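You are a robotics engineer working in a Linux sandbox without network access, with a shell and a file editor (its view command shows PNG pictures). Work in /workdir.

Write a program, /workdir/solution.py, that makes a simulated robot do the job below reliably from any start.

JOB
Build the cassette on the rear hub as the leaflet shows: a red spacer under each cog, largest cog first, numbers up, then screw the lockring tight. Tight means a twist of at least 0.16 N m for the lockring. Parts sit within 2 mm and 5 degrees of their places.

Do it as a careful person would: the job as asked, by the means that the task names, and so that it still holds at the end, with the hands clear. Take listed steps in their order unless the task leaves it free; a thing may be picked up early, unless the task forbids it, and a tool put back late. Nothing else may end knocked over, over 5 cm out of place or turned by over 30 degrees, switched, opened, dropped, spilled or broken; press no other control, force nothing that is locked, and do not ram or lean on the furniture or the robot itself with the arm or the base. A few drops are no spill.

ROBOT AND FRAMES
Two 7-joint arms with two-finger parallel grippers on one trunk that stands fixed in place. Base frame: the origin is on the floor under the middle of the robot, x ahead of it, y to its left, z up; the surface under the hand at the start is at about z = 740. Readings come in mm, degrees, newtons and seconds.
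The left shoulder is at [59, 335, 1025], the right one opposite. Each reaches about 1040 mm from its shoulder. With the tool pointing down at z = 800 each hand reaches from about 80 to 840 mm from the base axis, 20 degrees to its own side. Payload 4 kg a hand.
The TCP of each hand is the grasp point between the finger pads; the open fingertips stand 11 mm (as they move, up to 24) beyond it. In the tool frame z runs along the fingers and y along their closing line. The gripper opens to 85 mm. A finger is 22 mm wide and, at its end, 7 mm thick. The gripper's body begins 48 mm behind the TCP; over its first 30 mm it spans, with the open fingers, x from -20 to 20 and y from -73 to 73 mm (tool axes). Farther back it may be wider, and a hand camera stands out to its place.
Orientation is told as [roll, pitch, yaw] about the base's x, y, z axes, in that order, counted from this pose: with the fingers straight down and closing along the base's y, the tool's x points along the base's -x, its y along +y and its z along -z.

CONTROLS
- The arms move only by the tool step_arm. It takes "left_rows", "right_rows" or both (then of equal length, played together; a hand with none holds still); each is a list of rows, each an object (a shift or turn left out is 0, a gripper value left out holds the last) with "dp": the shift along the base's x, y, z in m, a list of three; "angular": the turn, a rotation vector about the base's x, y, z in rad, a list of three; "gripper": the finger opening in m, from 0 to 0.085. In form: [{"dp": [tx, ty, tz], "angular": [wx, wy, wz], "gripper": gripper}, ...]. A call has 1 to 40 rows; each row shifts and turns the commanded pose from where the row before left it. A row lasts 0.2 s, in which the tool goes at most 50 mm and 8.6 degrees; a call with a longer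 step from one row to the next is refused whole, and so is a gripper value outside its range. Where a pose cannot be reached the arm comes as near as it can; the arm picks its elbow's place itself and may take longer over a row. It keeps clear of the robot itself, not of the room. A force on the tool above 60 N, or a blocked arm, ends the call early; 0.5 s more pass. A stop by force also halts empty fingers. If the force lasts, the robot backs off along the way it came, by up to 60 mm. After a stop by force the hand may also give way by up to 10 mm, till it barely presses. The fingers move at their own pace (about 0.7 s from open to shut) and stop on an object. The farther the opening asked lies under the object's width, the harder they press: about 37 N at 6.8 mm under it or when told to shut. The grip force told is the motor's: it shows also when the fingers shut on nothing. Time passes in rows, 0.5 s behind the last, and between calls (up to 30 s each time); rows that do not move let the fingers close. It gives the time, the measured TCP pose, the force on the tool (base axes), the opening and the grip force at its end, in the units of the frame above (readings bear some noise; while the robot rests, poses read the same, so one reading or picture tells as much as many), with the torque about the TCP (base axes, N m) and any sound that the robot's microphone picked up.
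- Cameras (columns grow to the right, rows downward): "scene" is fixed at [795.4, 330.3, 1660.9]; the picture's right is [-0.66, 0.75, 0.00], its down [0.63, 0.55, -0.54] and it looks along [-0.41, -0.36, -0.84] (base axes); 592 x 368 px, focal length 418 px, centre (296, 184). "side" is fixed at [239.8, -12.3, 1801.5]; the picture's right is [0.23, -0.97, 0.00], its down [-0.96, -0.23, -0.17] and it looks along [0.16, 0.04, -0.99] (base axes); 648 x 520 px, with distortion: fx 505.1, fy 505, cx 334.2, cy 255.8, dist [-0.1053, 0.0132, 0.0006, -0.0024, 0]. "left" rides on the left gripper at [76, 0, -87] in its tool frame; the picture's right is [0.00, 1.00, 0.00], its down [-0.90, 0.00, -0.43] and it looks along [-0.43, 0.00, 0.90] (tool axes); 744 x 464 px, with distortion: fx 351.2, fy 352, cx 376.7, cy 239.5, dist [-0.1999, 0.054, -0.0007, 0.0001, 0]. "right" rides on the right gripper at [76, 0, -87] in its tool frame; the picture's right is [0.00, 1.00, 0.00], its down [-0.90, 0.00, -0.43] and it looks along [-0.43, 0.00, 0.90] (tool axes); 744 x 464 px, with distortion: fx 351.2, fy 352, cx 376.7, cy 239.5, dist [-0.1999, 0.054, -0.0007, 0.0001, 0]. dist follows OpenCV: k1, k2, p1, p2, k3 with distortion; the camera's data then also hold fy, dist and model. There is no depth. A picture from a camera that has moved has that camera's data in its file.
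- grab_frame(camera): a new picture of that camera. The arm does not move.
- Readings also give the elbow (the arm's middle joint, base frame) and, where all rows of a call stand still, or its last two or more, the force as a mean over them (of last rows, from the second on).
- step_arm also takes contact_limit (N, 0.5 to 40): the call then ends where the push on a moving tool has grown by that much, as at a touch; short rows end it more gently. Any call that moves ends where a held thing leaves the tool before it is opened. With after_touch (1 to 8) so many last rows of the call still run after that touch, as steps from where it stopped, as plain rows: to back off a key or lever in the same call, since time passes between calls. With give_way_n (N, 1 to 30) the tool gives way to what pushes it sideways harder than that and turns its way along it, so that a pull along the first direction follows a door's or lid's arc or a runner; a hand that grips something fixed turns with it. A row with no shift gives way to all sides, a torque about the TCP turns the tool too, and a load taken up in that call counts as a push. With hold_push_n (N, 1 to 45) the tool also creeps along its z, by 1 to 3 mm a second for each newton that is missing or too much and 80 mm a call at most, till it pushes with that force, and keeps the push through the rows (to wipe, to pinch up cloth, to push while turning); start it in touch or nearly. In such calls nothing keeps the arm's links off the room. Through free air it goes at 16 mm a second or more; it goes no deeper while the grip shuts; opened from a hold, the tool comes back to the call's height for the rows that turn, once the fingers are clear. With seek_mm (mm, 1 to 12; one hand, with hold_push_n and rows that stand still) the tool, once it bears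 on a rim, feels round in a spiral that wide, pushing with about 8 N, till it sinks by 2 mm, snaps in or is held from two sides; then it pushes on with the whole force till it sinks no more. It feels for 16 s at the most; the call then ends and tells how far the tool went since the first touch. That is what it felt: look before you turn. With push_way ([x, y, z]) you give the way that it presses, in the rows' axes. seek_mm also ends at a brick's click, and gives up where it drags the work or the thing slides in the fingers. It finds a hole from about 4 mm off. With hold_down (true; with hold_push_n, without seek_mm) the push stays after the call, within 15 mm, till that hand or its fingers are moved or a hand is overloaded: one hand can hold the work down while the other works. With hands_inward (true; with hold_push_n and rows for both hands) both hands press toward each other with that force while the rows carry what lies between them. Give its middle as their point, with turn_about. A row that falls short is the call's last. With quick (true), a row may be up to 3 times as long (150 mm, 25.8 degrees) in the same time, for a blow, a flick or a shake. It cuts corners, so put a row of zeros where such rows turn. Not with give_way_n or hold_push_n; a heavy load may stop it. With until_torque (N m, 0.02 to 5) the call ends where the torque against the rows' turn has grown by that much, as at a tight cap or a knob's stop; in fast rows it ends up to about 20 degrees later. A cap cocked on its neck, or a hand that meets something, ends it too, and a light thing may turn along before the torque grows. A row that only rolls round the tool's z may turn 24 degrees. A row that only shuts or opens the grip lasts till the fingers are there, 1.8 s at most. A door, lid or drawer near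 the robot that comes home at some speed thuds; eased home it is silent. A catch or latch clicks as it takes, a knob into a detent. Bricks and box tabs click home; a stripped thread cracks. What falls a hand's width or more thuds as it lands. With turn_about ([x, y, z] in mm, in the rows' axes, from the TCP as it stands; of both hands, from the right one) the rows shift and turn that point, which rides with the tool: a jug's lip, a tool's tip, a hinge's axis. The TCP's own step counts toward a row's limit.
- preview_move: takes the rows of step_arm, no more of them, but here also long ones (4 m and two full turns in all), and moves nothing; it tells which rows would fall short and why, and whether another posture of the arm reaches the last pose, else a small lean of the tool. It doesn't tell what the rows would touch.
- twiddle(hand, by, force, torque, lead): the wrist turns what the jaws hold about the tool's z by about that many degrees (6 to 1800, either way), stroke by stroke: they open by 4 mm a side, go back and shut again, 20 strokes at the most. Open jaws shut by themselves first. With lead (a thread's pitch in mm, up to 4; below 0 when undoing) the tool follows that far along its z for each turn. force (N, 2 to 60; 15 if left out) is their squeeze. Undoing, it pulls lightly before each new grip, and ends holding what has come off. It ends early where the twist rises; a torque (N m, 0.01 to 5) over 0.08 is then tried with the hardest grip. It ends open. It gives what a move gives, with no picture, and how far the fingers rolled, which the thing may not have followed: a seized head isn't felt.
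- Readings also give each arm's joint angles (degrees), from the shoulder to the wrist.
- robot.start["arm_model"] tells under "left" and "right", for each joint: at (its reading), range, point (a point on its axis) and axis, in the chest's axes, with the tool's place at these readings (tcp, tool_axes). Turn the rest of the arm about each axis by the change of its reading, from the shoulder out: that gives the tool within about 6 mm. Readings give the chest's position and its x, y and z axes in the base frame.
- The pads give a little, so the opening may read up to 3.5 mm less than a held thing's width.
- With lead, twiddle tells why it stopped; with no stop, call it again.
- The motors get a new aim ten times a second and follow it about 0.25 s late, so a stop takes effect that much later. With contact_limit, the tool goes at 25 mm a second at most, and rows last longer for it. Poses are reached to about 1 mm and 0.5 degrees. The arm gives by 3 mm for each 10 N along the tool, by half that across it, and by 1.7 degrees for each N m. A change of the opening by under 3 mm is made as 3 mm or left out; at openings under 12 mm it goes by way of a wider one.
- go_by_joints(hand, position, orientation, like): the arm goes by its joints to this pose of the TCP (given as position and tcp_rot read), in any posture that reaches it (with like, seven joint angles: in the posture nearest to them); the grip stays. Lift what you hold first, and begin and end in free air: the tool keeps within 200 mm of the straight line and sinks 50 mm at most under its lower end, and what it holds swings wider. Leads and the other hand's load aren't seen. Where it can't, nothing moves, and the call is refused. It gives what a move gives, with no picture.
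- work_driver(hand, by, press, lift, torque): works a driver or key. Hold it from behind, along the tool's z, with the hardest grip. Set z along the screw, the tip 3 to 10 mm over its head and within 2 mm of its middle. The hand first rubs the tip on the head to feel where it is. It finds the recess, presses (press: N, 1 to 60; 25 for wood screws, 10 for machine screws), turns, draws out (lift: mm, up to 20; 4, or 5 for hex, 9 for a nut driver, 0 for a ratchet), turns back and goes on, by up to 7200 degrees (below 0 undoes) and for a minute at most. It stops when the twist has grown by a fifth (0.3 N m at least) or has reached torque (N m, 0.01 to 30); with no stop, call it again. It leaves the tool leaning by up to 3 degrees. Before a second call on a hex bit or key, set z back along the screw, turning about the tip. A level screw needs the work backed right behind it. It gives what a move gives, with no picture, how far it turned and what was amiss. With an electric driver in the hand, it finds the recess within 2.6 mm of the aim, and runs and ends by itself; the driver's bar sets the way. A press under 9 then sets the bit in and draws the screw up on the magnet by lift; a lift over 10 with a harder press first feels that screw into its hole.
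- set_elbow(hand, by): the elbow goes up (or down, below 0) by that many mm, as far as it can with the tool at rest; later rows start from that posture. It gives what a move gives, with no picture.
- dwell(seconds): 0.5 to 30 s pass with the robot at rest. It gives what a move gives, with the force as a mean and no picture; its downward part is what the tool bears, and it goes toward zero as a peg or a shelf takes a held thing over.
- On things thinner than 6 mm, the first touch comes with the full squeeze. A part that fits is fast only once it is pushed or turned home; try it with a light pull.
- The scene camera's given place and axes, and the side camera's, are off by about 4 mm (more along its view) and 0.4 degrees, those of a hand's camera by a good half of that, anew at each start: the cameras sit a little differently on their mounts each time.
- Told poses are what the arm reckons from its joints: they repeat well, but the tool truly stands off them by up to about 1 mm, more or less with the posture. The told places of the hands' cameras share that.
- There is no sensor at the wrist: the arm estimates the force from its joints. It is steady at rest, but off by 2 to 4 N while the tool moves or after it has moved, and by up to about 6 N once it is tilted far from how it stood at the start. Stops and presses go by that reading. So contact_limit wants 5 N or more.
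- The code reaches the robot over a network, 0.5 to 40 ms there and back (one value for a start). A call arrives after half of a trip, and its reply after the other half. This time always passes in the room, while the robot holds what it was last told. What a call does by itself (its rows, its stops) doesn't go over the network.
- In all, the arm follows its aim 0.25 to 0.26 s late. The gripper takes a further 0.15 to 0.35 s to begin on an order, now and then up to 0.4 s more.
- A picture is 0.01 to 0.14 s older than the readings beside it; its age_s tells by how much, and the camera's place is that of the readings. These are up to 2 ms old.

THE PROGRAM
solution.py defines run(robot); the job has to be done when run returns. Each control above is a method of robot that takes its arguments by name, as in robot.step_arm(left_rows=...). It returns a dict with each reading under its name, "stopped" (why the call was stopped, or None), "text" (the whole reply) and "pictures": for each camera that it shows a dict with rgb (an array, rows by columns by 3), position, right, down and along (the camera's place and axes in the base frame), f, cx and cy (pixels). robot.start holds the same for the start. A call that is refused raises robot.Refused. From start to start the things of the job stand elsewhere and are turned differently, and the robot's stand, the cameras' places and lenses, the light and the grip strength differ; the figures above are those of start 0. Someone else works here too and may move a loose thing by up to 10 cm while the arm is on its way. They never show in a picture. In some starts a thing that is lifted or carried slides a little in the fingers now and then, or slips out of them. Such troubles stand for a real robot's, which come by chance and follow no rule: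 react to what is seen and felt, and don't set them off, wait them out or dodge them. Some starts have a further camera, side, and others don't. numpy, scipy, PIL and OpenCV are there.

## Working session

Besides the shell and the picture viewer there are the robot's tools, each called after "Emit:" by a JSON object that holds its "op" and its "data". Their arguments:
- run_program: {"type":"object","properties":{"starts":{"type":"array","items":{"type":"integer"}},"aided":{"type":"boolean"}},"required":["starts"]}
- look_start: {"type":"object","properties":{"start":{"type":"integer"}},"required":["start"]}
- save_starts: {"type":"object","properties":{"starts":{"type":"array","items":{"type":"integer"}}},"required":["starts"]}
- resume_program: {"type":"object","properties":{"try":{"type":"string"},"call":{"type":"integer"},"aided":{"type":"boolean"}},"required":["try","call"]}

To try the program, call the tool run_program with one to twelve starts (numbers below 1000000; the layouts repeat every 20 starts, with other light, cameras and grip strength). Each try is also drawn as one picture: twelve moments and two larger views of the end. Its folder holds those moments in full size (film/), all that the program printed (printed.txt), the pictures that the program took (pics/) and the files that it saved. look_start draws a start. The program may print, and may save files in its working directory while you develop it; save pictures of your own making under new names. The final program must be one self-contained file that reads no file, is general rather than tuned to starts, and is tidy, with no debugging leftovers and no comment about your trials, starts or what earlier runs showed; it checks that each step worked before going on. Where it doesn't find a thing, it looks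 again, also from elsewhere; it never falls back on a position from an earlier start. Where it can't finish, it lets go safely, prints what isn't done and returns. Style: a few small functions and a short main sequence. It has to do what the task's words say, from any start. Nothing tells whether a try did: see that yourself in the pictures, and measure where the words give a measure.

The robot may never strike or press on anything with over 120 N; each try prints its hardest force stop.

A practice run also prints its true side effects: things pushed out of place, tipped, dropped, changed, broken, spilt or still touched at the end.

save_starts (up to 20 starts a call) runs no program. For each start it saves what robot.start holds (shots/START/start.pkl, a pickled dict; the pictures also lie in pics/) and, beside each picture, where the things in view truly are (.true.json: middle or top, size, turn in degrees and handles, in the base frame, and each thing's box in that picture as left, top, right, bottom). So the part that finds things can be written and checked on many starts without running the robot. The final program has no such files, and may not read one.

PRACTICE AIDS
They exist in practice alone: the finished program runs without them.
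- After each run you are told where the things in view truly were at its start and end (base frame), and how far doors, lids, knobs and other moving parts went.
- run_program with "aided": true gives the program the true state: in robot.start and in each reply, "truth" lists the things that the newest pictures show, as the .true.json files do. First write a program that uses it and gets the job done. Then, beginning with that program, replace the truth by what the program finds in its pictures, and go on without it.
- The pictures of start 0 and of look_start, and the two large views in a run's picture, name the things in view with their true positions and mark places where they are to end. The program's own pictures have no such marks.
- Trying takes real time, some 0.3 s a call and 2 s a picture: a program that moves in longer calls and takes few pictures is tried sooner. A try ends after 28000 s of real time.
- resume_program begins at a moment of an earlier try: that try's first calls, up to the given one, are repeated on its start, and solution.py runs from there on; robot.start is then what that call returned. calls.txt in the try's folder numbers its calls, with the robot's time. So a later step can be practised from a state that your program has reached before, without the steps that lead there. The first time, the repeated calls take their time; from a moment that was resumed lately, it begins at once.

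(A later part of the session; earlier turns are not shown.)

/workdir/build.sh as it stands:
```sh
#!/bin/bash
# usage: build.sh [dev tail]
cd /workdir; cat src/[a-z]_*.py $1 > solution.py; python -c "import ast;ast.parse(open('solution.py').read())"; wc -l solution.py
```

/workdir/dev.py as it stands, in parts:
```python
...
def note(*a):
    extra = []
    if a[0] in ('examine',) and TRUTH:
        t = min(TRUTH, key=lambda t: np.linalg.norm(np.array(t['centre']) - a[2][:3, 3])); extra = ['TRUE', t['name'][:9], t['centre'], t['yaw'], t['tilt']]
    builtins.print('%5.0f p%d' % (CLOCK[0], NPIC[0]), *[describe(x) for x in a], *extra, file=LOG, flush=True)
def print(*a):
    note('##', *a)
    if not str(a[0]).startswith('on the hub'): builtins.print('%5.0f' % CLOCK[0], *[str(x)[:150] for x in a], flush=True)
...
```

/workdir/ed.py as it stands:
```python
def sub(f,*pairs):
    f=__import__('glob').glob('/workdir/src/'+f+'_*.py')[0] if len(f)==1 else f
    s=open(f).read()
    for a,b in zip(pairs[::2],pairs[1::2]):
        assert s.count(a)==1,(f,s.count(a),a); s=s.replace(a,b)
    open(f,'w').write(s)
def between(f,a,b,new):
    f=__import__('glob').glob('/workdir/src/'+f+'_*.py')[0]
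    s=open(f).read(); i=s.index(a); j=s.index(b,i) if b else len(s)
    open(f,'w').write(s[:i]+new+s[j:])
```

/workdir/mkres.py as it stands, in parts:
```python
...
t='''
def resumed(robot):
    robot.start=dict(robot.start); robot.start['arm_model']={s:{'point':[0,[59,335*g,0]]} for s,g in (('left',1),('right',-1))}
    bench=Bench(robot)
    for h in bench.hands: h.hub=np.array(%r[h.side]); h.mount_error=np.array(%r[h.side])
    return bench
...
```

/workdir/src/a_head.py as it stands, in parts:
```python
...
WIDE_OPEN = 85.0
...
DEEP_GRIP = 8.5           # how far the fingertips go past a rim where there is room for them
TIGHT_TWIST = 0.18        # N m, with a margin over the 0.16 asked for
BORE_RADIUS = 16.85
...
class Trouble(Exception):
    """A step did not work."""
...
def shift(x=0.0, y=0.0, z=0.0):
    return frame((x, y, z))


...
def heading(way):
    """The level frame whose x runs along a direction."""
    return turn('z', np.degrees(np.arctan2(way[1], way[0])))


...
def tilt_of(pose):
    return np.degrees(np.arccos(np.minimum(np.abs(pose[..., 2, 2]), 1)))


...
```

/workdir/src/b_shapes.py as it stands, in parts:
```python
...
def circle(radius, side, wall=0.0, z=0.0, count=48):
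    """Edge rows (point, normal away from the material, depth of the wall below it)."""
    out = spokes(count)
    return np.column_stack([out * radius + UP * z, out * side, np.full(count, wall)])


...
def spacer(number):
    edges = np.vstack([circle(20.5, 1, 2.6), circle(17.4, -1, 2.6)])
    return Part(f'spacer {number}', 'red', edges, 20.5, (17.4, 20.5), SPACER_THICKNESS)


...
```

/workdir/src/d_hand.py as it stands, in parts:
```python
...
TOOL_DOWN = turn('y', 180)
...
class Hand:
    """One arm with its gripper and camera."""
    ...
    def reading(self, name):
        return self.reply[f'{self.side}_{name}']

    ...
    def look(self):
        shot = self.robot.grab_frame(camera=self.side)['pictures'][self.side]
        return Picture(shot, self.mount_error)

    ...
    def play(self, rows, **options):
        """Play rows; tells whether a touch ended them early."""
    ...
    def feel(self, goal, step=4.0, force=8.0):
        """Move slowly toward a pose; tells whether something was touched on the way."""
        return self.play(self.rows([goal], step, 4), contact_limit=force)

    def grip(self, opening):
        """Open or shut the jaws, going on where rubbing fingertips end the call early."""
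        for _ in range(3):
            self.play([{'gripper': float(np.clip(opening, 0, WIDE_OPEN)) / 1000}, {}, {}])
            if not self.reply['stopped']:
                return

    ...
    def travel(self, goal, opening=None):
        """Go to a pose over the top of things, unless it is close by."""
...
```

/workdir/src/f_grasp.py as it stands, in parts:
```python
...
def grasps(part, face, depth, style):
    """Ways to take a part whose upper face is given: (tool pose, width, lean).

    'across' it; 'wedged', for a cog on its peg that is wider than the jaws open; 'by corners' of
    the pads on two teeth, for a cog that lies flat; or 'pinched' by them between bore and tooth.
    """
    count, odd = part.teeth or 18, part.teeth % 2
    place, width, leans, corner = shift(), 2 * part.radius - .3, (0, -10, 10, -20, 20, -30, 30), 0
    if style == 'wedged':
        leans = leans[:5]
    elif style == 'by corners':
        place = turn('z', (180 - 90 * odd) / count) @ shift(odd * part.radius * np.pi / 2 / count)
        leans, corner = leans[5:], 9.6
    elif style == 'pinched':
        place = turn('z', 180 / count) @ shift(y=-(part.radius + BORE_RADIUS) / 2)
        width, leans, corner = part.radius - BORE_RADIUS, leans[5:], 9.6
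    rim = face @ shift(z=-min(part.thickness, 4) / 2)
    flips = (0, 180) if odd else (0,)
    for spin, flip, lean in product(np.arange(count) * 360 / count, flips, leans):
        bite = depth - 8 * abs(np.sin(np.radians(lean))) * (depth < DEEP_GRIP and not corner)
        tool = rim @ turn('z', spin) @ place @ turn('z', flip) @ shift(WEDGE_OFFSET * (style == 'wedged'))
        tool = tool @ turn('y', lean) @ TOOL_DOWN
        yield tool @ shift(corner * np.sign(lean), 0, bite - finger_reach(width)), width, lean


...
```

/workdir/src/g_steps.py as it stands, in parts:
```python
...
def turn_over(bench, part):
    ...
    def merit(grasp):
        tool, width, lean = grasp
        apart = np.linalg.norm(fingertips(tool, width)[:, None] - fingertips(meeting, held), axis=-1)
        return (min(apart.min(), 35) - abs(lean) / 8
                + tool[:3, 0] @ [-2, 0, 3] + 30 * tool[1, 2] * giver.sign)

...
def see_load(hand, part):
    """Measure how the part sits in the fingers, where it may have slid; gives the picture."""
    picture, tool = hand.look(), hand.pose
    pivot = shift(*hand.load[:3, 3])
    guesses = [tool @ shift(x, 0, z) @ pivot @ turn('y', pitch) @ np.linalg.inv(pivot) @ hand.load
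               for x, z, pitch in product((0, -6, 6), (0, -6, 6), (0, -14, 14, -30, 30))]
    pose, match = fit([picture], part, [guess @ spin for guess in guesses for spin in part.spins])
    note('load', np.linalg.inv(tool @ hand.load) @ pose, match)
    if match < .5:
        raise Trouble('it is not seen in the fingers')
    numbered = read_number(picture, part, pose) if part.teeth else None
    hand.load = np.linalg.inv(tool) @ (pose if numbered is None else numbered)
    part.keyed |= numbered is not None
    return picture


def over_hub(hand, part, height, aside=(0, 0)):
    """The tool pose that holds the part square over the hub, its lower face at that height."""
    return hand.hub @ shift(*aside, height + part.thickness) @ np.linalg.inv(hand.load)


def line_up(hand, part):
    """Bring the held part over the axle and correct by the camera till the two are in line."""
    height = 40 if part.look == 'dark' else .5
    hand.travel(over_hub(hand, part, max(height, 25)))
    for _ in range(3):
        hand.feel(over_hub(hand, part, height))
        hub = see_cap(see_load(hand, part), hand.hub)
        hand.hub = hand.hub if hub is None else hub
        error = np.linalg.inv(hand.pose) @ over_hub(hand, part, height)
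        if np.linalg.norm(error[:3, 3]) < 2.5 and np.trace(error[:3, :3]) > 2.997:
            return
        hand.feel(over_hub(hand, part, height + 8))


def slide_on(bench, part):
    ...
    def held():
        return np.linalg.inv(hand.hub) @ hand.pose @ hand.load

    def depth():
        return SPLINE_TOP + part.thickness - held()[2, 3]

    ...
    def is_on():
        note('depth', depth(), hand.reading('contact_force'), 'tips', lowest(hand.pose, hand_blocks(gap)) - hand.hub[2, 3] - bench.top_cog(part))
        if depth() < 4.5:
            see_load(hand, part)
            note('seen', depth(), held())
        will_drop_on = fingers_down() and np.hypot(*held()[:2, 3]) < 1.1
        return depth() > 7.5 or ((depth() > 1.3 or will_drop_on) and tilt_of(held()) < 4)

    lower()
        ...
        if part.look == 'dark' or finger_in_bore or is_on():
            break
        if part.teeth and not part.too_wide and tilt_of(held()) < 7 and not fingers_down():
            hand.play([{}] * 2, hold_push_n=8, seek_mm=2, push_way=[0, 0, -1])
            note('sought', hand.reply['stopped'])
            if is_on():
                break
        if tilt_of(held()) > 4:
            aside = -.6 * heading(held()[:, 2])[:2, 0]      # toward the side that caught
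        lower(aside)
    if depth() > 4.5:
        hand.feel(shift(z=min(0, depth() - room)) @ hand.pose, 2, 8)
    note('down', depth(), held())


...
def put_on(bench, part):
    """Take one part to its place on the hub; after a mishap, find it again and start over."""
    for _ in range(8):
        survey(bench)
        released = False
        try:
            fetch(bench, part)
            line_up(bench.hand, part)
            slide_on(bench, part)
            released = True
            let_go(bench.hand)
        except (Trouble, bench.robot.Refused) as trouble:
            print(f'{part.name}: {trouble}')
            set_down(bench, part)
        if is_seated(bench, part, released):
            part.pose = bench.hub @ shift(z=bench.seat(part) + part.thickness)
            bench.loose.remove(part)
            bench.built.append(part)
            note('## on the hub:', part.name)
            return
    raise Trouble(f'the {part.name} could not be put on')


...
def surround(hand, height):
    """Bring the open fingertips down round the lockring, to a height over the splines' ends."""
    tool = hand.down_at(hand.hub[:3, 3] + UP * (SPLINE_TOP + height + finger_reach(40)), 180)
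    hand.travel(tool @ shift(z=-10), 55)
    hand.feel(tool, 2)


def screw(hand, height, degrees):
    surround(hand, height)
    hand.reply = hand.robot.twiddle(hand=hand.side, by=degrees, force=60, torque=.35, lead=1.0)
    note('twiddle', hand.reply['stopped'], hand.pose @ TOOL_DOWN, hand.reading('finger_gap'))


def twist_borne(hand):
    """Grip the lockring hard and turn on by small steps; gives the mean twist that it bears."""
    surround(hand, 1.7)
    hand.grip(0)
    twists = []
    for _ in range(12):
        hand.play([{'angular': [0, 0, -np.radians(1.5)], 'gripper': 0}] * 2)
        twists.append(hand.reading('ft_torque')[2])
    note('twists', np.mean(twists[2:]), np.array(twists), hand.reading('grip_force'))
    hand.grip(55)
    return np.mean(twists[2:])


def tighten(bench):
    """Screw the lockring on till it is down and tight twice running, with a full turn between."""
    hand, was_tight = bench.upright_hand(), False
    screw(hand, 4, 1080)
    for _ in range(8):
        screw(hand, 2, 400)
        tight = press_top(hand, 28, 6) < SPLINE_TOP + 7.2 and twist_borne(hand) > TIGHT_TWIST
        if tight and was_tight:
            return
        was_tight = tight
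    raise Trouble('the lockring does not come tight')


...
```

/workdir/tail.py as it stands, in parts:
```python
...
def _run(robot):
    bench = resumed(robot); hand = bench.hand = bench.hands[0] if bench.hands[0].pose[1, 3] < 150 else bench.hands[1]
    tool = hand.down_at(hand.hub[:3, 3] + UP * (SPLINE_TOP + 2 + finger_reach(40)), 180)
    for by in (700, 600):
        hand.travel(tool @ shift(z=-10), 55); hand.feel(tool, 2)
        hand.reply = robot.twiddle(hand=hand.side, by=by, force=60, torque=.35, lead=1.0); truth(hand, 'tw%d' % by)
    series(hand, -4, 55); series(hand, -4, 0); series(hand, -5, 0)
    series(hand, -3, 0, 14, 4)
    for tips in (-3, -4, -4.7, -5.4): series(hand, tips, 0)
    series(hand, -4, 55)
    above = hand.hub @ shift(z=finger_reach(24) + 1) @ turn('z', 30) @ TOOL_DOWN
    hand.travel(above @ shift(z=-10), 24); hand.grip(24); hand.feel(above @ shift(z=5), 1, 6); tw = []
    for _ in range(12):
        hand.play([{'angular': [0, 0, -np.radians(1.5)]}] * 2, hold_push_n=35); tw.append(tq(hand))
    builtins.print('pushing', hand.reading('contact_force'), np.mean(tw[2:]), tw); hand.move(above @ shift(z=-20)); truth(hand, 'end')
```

```bash
cd /workdir && cat > e.py <<'EOF'
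from ed import *
sub('b', "circle(20.5, 1, 2.6), circle(17.4, -1, 2.6)])", "circle(20.5, 1, 2.4), circle(17.75, -1, 2.4)])", "(17.4, 20.5), SPACER", "(17.75, 20.5), SPACER")
sub('g', """    if match < .5:
        raise Trouble('it is not seen in the fingers')
""", """    if match < .4:
        raise Trouble('it is not seen in the fingers')
    ray = (pose - picture.pose)[:3, 3] / np.linalg.norm((pose - picture.pose)[:3, 3])
    farther = (pose - tool @ hand.load)[:3, 3] @ ray
    pose = shift(*-ray * np.clip(farther / 2, -.8, .8)) @ pose      # one view tells distance poorly
""", """        if depth() < 4.5:
            see_load(hand, part)""", """        if depth() < 5.5 or part.too_wide:
            see_load(hand, part)""",
"""        return depth() > 7.5 or ((depth() > 1.3 or will_drop_on) and tilt_of(held()) < 4)
""", """        return (depth() > 1.3 or will_drop_on) and tilt_of(held()) < (4 if depth() < 9 else 9)
""",
"""            aside = -.6 * heading(held()[:, 2])[:2, 0]      # toward the side that caught
""", """            aside = -.7 * heading(held()[:, 2])[:2, 0]      # toward the side that caught
            hand.feel(shift(z=depth() + 8) @ hand.pose)
            line_up(hand, part)
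""", """    hand.travel(over_hub(hand, part, max(height, 25)))
""", """    if np.linalg.norm((hand.pose - over_hub(hand, part, height))[:3, 3]) > 25:
        hand.travel(over_hub(hand, part, max(height, 25)))
""")
sub('f', "leans, corner = leans[5:], 9.6\n    elif", "leans, corner = leans[5:], 9.6\n    elif")
EOF
python e.py; cat mkres.py; awk '$2>700 && $2<790' runs/051_start202/calls.txt; grep -n "lean" src/f_grasp.py
```

```text
# usage: mkres.py RUN x.py  -> solution.py whose _run gets a Bench calibrated as in RUN
import sys,subprocess
exec(open('dv.py').read())
R=Run(sys.argv[1]+'*')
t='''
def resumed(robot):
    robot.start=dict(robot.start); robot.start['arm_model']={s:{'point':[0,[59,335*g,0]]} for s,g in (('left',1),('right',-1))}
    bench=Bench(robot)
    for h in bench.hands: h.hub=np.array(%r[h.side]); h.mount_error=np.array(%r[h.side])
    return bench
'''%({k:v.round(5).tolist() for k,v in R.hub.items()},{k:v.round(6).tolist() for k,v in R.mount.items()})
open('tail.py','w').write(open('dev.py').read()+t+open(sys.argv[2]).read()); subprocess.call(['./build.sh','tail.py'])
521 700.4 s step_arm
522 703.1 s step_arm
523 705.2 s go_by_joints
524 708.0 s step_arm
525 708.0 s grab_frame
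526 713.0 s step_arm
527 713.9 s step_arm
528 715.6 s step_arm
529 784.5 s twiddle
530 785.4 s step_arm
53:    """Ways to take a part whose upper face is given: (tool pose, width, lean).
59:    place, width, leans, corner = shift(), 2 * part.radius - .3, (0, -10, 10, -20, 20, -30, 30), 0
61:        leans = leans[:5]
64:        leans, corner = leans[5:], 9.6
67:        width, leans, corner = part.radius - BORE_RADIUS, leans[5:], 9.6
70:    for spin, flip, lean in product(np.arange(count) * 360 / count, flips, leans):
71:        bite = depth - 8 * abs(np.sin(np.radians(lean))) * (depth < DEEP_GRIP and not corner)
73:        tool = tool @ turn('y', lean) @ TOOL_DOWN
74:        yield tool @ shift(corner * np.sign(lean), 0, bite - finger_reach(width)), width, lean
89:    rolls = np.array([hand.lean_and_roll(pose)[1] for pose in [hand.pose] + route])
100:    for tool, width, lean in grasps(part, part.pose, depth, style):
105:        cost = abs(lean) / (8 if depth == DEEP_GRIP else 3) + tilt_of(tool) / 20 + lack / 3 + .5 * max(0, 4 - room) + 3 * max(0, -room)
106:        cost += 3 * max(0, 1.5 + lack - depth) + (lean > 0) * .5
```

```bash
cd /workdir && cat > e.py <<'EOF'
from ed import *
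sub('g', """    if np.linalg.norm((hand.pose - over_hub(hand, part, height))[:3, 3]) > 25:
        hand.travel(over_hub(hand, part, max(height, 25)))
""", """    hand.travel(over_hub(hand, part, max(height, 25)))
""", """            hand.feel(shift(z=depth() + 8) @ hand.pose)
""", "", "(min(apart.min(), 35) - abs(lean) / 8", "(min(apart.min(), 35) - abs(lean - 8) / 4")
sub('f', "+ (lean > 0) * .5", "+ max(0, -lean) / 12")
EOF
python e.py; cat > x2.py <<'EOF'

def peek(bench, hand, label):
    hand.travel(hand.hub @ shift(z=45) @ TOOL_DOWN, WIDE_OPEN); hand.look()
    builtins.print('%5.0f' % CLOCK[0], label, [(t['centre'], t['yaw']) for t in TRUTH if 'lock' in t['name']])
def steps(hand, n, **k):
    tw = []
    for _ in range(n):
        hand.play([{'angular': [0, 0, -np.radians(1.5)], **k}] * 2); tw.append(hand.reading('ft_torque')[2])
    return '%.2f %s grip %.0f' % (np.mean(tw[2:]), np.round(tw, 2).tolist(), hand.reading('grip_force'))
def _run(robot):
    bench = resumed(robot); hand = bench.hand = bench.hands[1]
    peek(bench, hand, 'start')
    for deg in (1080, 200, 200, 200, 400):
        screw(hand, 4 if deg > 1000 else 2, deg); builtins.print(hand.reply['text'][:260].replace('\n', ' '))
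        peek(bench, hand, 'after %d' % deg)
        surround(hand, 1.7); builtins.print(' open', steps(hand, 8))
        hand.grip(0); builtins.print(' shut', steps(hand, 12, gripper=0))
        hand.grip(55); builtins.print(' open', steps(hand, 8))
        peek(bench, hand, 'after test')
EOF
python mkres.py 051_start202 x2.py
```

```text
1155 solution.py
```

Emit:
{"op": "resume_program", "data": {"try": "051_start202", "call": 525, "aided": true}}

```text
start 202: the program crashed; ended at 717 s after 4 calls; force stops 0; side effects: none; picture: runs/052_start202/film.png
truly, at the start (base frame, mm): cassette spacer middle [474.0, 257.0, 755.0], turned -90.0 degrees; twenty-one-tooth cog middle [670.0, 236.0, 761.0], turned -90.0 degrees; cassette spacer middle [474.0, 188.0, 755.0], turned -90.0 degrees; nineteen-tooth cog middle [735.0, 140.0, 761.0], turned -90.0 degrees; cassette spacer middle [474.0, 119.0, 755.0], turned -90.0 degrees; seventeen-tooth cog middle [735.0, -38.0, 761.0], turned -90.0 degrees; cassette spacer middle [474.0, 50.0, 755.0], turned -90.0 degrees; sixteen-tooth cog middle [668.0, -140.0, 761.0], turned -90.0 degrees; cassette spacer middle [474.0, -19.0, 755.0], turned -90.0 degrees; fifteen-tooth cog middle [558.0, 248.0, 761.0], turned -90.0 degrees; cassette spacer middle [474.0, -88.0, 755.0], turned -90.0 degrees; fourteen-tooth cog middle [562.0, 153.0, 761.0], turned -90.0 degrees; cassette spacer middle [474.0, -157.0, 755.0], turned -90.0 degrees; thirteen-tooth cog middle [562.0, -53.0, 761.0], turned -90.0 degrees; cassette spacer middle [541.0, 51.0, 755.0], turned -91.0 degrees; twelve-tooth cog middle [558.0, -148.0, 761.0], turned -90.0 degrees
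truly, at the end (base frame, mm): cassette spacer middle [625.0, 50.0, 862.0], turned -91.0 degrees; twenty-one-tooth cog middle [625.0, 51.0, 856.0], turned -90.0 degrees; cassette spacer middle [625.0, 50.0, 871.0], turned -94.0 degrees; nineteen-tooth cog middle [625.0, 50.0, 860.0], turned -89.0 degrees; cassette spacer middle [625.0, 50.0, 880.0], turned -90.0 degrees; seventeen-tooth cog middle [625.0, 51.0, 864.0], turned -90.0 degrees; cassette spacer middle [625.0, 50.0, 884.0], turned -89.0 degrees; sixteen-tooth cog middle [625.0, 50.0, 869.0], turned -90.0 degrees; cassette spacer middle [625.0, 50.0, 875.0], turned -92.0 degrees; fifteen-tooth cog middle [625.0, 50.0, 873.0], turned -89.0 degrees; cassette spacer middle [625.0, 50.0, 867.0], turned -91.0 degrees; fourteen-tooth cog middle [625.0, 50.0, 878.0], turned -90.0 degrees; cassette spacer middle [625.0, 50.0, 858.0], turned -91.0 degrees; thirteen-tooth cog middle [625.0, 50.0, 882.0], turned -90.0 degrees; cassette spacer middle [625.0, 50.0, 853.0], turned -90.0 degrees; twelve-tooth cog middle [625.0, 51.0, 887.0], turned -90.0 degrees
Traceback (most recent call last):
  File "solution.py", line 1130, in run
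    _run(Spy(robot)); builtins.print('sim %.0f s, real %.0f s, %d pictures' % (CLOCK[0], time.time() - T0, NPIC[0]), {k: round(v) for k, v in SPENT.items()})
    ~~~~^^^^^^^^^^^^
  File "solution.py", line 1148, in _run
    peek(bench, hand, 'start')
    ~~~~^^^^^^^^^^^^^^^^^^^^^^
  File "solution.py", line 1139, in peek
    hand.travel(hand.hub @ shift(z=45) @ TOOL_DOWN, WIDE_OPEN); hand.look()
    ~~~~~~~~~~~^^^^^^^^^^^^^^^^^^^^^^^^^^^^^^^^^^^^^^^^^^^^^^^
  File "solution.py", line 396, in travel
    self.move(goal, opening)
    ~~~~~~~~~^^^^^^^^^^^^^^^
  File "solution.py", line 372, in move
    raise Trouble(f'the {self.side} hand fell short of its goal')
<run_path>.Trouble: the right hand fell short of its goal
```

```bash
cd /workdir && sed -i 's/hand = bench.hand = bench.hands\[1\]/hand = bench.upright_hand()/' x2.py && python mkres.py 051_start202 x2.py
```

```text
1155 solution.py
```

Emit:
{"op": "resume_program", "data": {"try": "051_start202", "call": 525, "aided": true}}

```text
start 202: the program ran to its end; ended at 1160 s after 217 calls; force stops 0; side effects: none; picture: runs/053_start202/film.png
truly, at the start (base frame, mm): cassette spacer middle [474.0, 257.0, 755.0], turned -90.0 degrees; twenty-one-tooth cog middle [670.0, 236.0, 761.0], turned -90.0 degrees; cassette spacer middle [474.0, 188.0, 755.0], turned -90.0 degrees; nineteen-tooth cog middle [735.0, 140.0, 761.0], turned -90.0 degrees; cassette spacer middle [474.0, 119.0, 755.0], turned -90.0 degrees; seventeen-tooth cog middle [735.0, -38.0, 761.0], turned -90.0 degrees; cassette spacer middle [474.0, 50.0, 755.0], turned -90.0 degrees; sixteen-tooth cog middle [668.0, -140.0, 761.0], turned -90.0 degrees; cassette spacer middle [474.0, -19.0, 755.0], turned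 -90.0 degrees; fifteen-tooth cog middle [558.0, 248.0, 761.0], turned -90.0 degrees; cassette spacer middle [474.0, -88.0, 755.0], turned -90.0 degrees; fourteen-tooth cog middle [562.0, 153.0, 761.0], turned -90.0 degrees; cassette spacer middle [474.0, -157.0, 755.0], turned -90.0 degrees; thirteen-tooth cog middle [562.0, -53.0, 761.0], turned -90.0 degrees; cassette spacer middle [541.0, 51.0, 755.0], turned -91.0 degrees; twelve-tooth cog middle [558.0, -148.0, 761.0], turned -90.0 degrees
truly, at the end (base frame, mm): twenty-one-tooth cog middle [625.0, 51.0, 856.0], turned -90.0 degrees; nineteen-tooth cog middle [625.0, 50.0, 860.0], turned -89.0 degrees; seventeen-tooth cog middle [625.0, 51.0, 864.0], turned -90.0 degrees; cassette spacer middle [625.0, 50.0, 884.0], turned -89.0 degrees; sixteen-tooth cog middle [625.0, 50.0, 869.0], turned -90.0 degrees; fifteen-tooth cog middle [625.0, 50.0, 873.0], turned -89.0 degrees; fourteen-tooth cog middle [625.0, 50.0, 878.0], turned -90.0 degrees; thirteen-tooth cog middle [625.0, 50.0, 882.0], turned -90.0 degrees; twelve-tooth cog middle [625.0, 51.0, 887.0], turned -90.0 degrees; lockring middle [625.0, 50.0, 889.0], turned -97.0 degrees; leaflet middle [929.0, -12.0, 873.0], turned -92.0 degrees; dust ring middle [692.0, 355.0, 753.0], turned -90.0 degrees; snap ring middle [535.0, 360.0, 755.0], turned -90.0 degrees; pawl middle [472.0, 350.0, 750.0], turned -90.0 degrees; bearing shield middle [722.0, -415.0, 752.0], turned -90.0 degrees; sprocket driver middle [610.0, 408.0, 757.0], turned -90.0 degrees
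_position: [625.1, 49.9, 913.1] left_tcp_rot: [-0.1, 0.0, 133.2] left_contact_force: [1.1, -1.0, -1.2] left_mean force: [1.19, -0.89, -1.21] left_ft_torque: [0.01, 0.01, -0.17] left_finger_gap: 58.9 left_grip_force: 0.1 left_joint angles: [23.
  862 after 200 [([625.0, 50.0, 890.0], -143.0)]
 open -0.11 [-0.09, -0.03, -0.07, -0.08, -0.09, -0.11, -0.15, -0.18] grip 0
 shut -0.14 [-0.18, -0.14, -0.09, -0.13, -0.16, -0.2, -0.18, -0.19, -0.09, -0.09, -0.16, -0.16] grip 21
 open -0.16 [-0.14, -0.13, -0.04, -0.16, -0.23, -0.19, -0.22, -0.12] grip 0
  903 after test [([625.0, 50.0, 890.0], -179.0)]
clock: 932.0 left_position: [624.3, 50.1, 911.6] left_tcp_rot: [-0.5, 0.2, 132.9] left_contact_force: [0.9, -2.2, -0.8] left_mean force: [0.92, -2.04, -0.77] left_ft_torque: [0.27, 0.08, -0.21] left_finger_gap: 60.1 left_grip_force: 0.0 left_joint angles: [23.
  937 after 200 [([625.0, 50.0, 889.0], -19.0)]
 open -0.08 [-0.03, -0.03, -0.07, -0.08, -0.04, -0.07, -0.14, -0.06] grip 0
 shut -0.07 [-0.05, -0.02, -0.03, -0.09, 0.01, -0.1, -0.03, -0.01, -0.02, -0.14, -0.19, -0.12] grip 20
 open -0.10 [-0.11, -0.24, -0.1, -0.05, -0.13, -0.15, -0.06, -0.1] grip 0
  978 after test [([625.0, 50.0, 889.0], -55.0)]
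clock: 1007.1 left_position: [624.7, 50.1, 912.5] left_tcp_rot: [-0.3, -0.4, 134.1] left_contact_force: [-0.5, -1.2, -1.8] left_mean force: [-0.19, -1.41, -1.8] left_ft_torque: [0.07, -0.04, -0.18] left_finger_gap: 59.5 left_grip_force: 0.0 left_joint angles: 
 1012 after 200 [([625.0, 50.0, 889.0], -97.0)]
 open -0.11 [-0.14, -0.08, -0.08, -0.09, -0.12, -0.1, -0.14, -0.14] grip 0
 shut 0.09 [-0.05, 0.17, 0.12, 0.05, 0.08, 0.12, 0.25, 0.08, -0.02, 0.05, 0.05, 0.16] grip 21
 open -0.11 [-0.12, -0.13, -0.12, -0.09, -0.08, -0.15, -0.12, -0.08] grip 0
 1052 after test [([625.0, 50.0, 889.0], -97.0)]
clock: 1114.3 left_position: [624.8, 50.0, 912.7] left_tcp_rot: [-0.2, -0.9, 114.7] left_contact_force: [-0.6, -1.6, -0.4] left_mean force: [-0.55, -1.61, -0.48] left_ft_torque: [0.25, -0.05, -0.14] left_finger_gap: 60.1 left_grip_force: 0.0 left_joint angles:
 1119 after 400 [([625.0, 50.0, 889.0], -97.0)]
 open -0.07 [-0.08, -0.03, -0.03, -0.09, -0.12, -0.08, -0.09, -0.04] grip 0
 shut 0.13 [0.21, 0.26, 0.18, 0.03, 0.18, 0.24, 0.23, 0.05, -0.05, 0.07, 0.17, 0.2] grip 21
 open -0.16 [-0.2, -0.1, -0.09, -0.24, -0.21, -0.15, -0.1, -0.15] grip 0
 1160 after test [([625.0, 50.0, 889.0], -97.0)]
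sim 1160 s, real 437 s, 11 pictures {'step_arm': 244, 'grab_frame': 15, 'twiddle': 177}
```

```bash
cd /workdir && cat > e.py <<'EOF'
from ed import *
between('g', "def twist_borne(hand):", "def tighten(bench):", '''def twist_borne(hand):
    """The mean twist that the lockring bears in the hardest grip, over that of open fingers."""
    surround(hand, 1.7)
    means = []
    for opening in (0, 55):
        hand.grip(opening)
        twists = []
        for _ in range(12):
            hand.play([{'angular': [0, 0, -np.radians(1.5)], 'gripper': opening / 1000}] * 2)
            twists.append(hand.reading('ft_torque')[2])
        means.append(np.mean(twists[2:]))
        note('twists', means[-1], np.array(twists), hand.reading('grip_force'))
    return means[0] - means[1]


''')
sub('a', "TIGHT_TWIST = 0.18 ", "TIGHT_TWIST = 0.17 ")
sub('g', "    for _ in range(8):\n        survey", "    for _ in range(12):\n        survey")
EOF
python e.py; cat > xdrop.py <<'EOF'

import random
_pick, _play = pick, Hand.play
DROP = {'rows': None}; DONE = set()
def pick(bench, part):
    DROP['rows'] = None
    if part.name not in DONE:
        DONE.add(part.name); rnd = random.Random(str(bench.robot.start['left_position']) + part.name + SALT)
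        if rnd.random() < (.4 if part.teeth else .25) and not part.too_wide: DROP['rows'] = rnd.randint(4, 26)
    _pick(bench, part)
def play(self, rows, **options):
    if self.load is not None and DROP['rows'] is not None and not options:
        if len(rows) > DROP['rows']:
            rows = [dict(r) for r in rows[:DROP['rows'] + 3]]; rows[DROP['rows']]['gripper'] = min(85, self.reading('finger_gap') + 5) / 1000
            DROP['rows'] = None; self.load = None; _play(self, rows + [{}] * 3)
            raise Trouble('DROPPED at %s' % np.round((self.pose - self.hub)[:3, 3]))
        DROP['rows'] -= len(rows)
    return _play(self, rows, **options)
Hand.play = play
SALT = 'a'
def tighten(bench): pass
EOF
cat dev.py xdrop.py > tail.py; ./build.sh tail.py
```

```text
1153 solution.py
```

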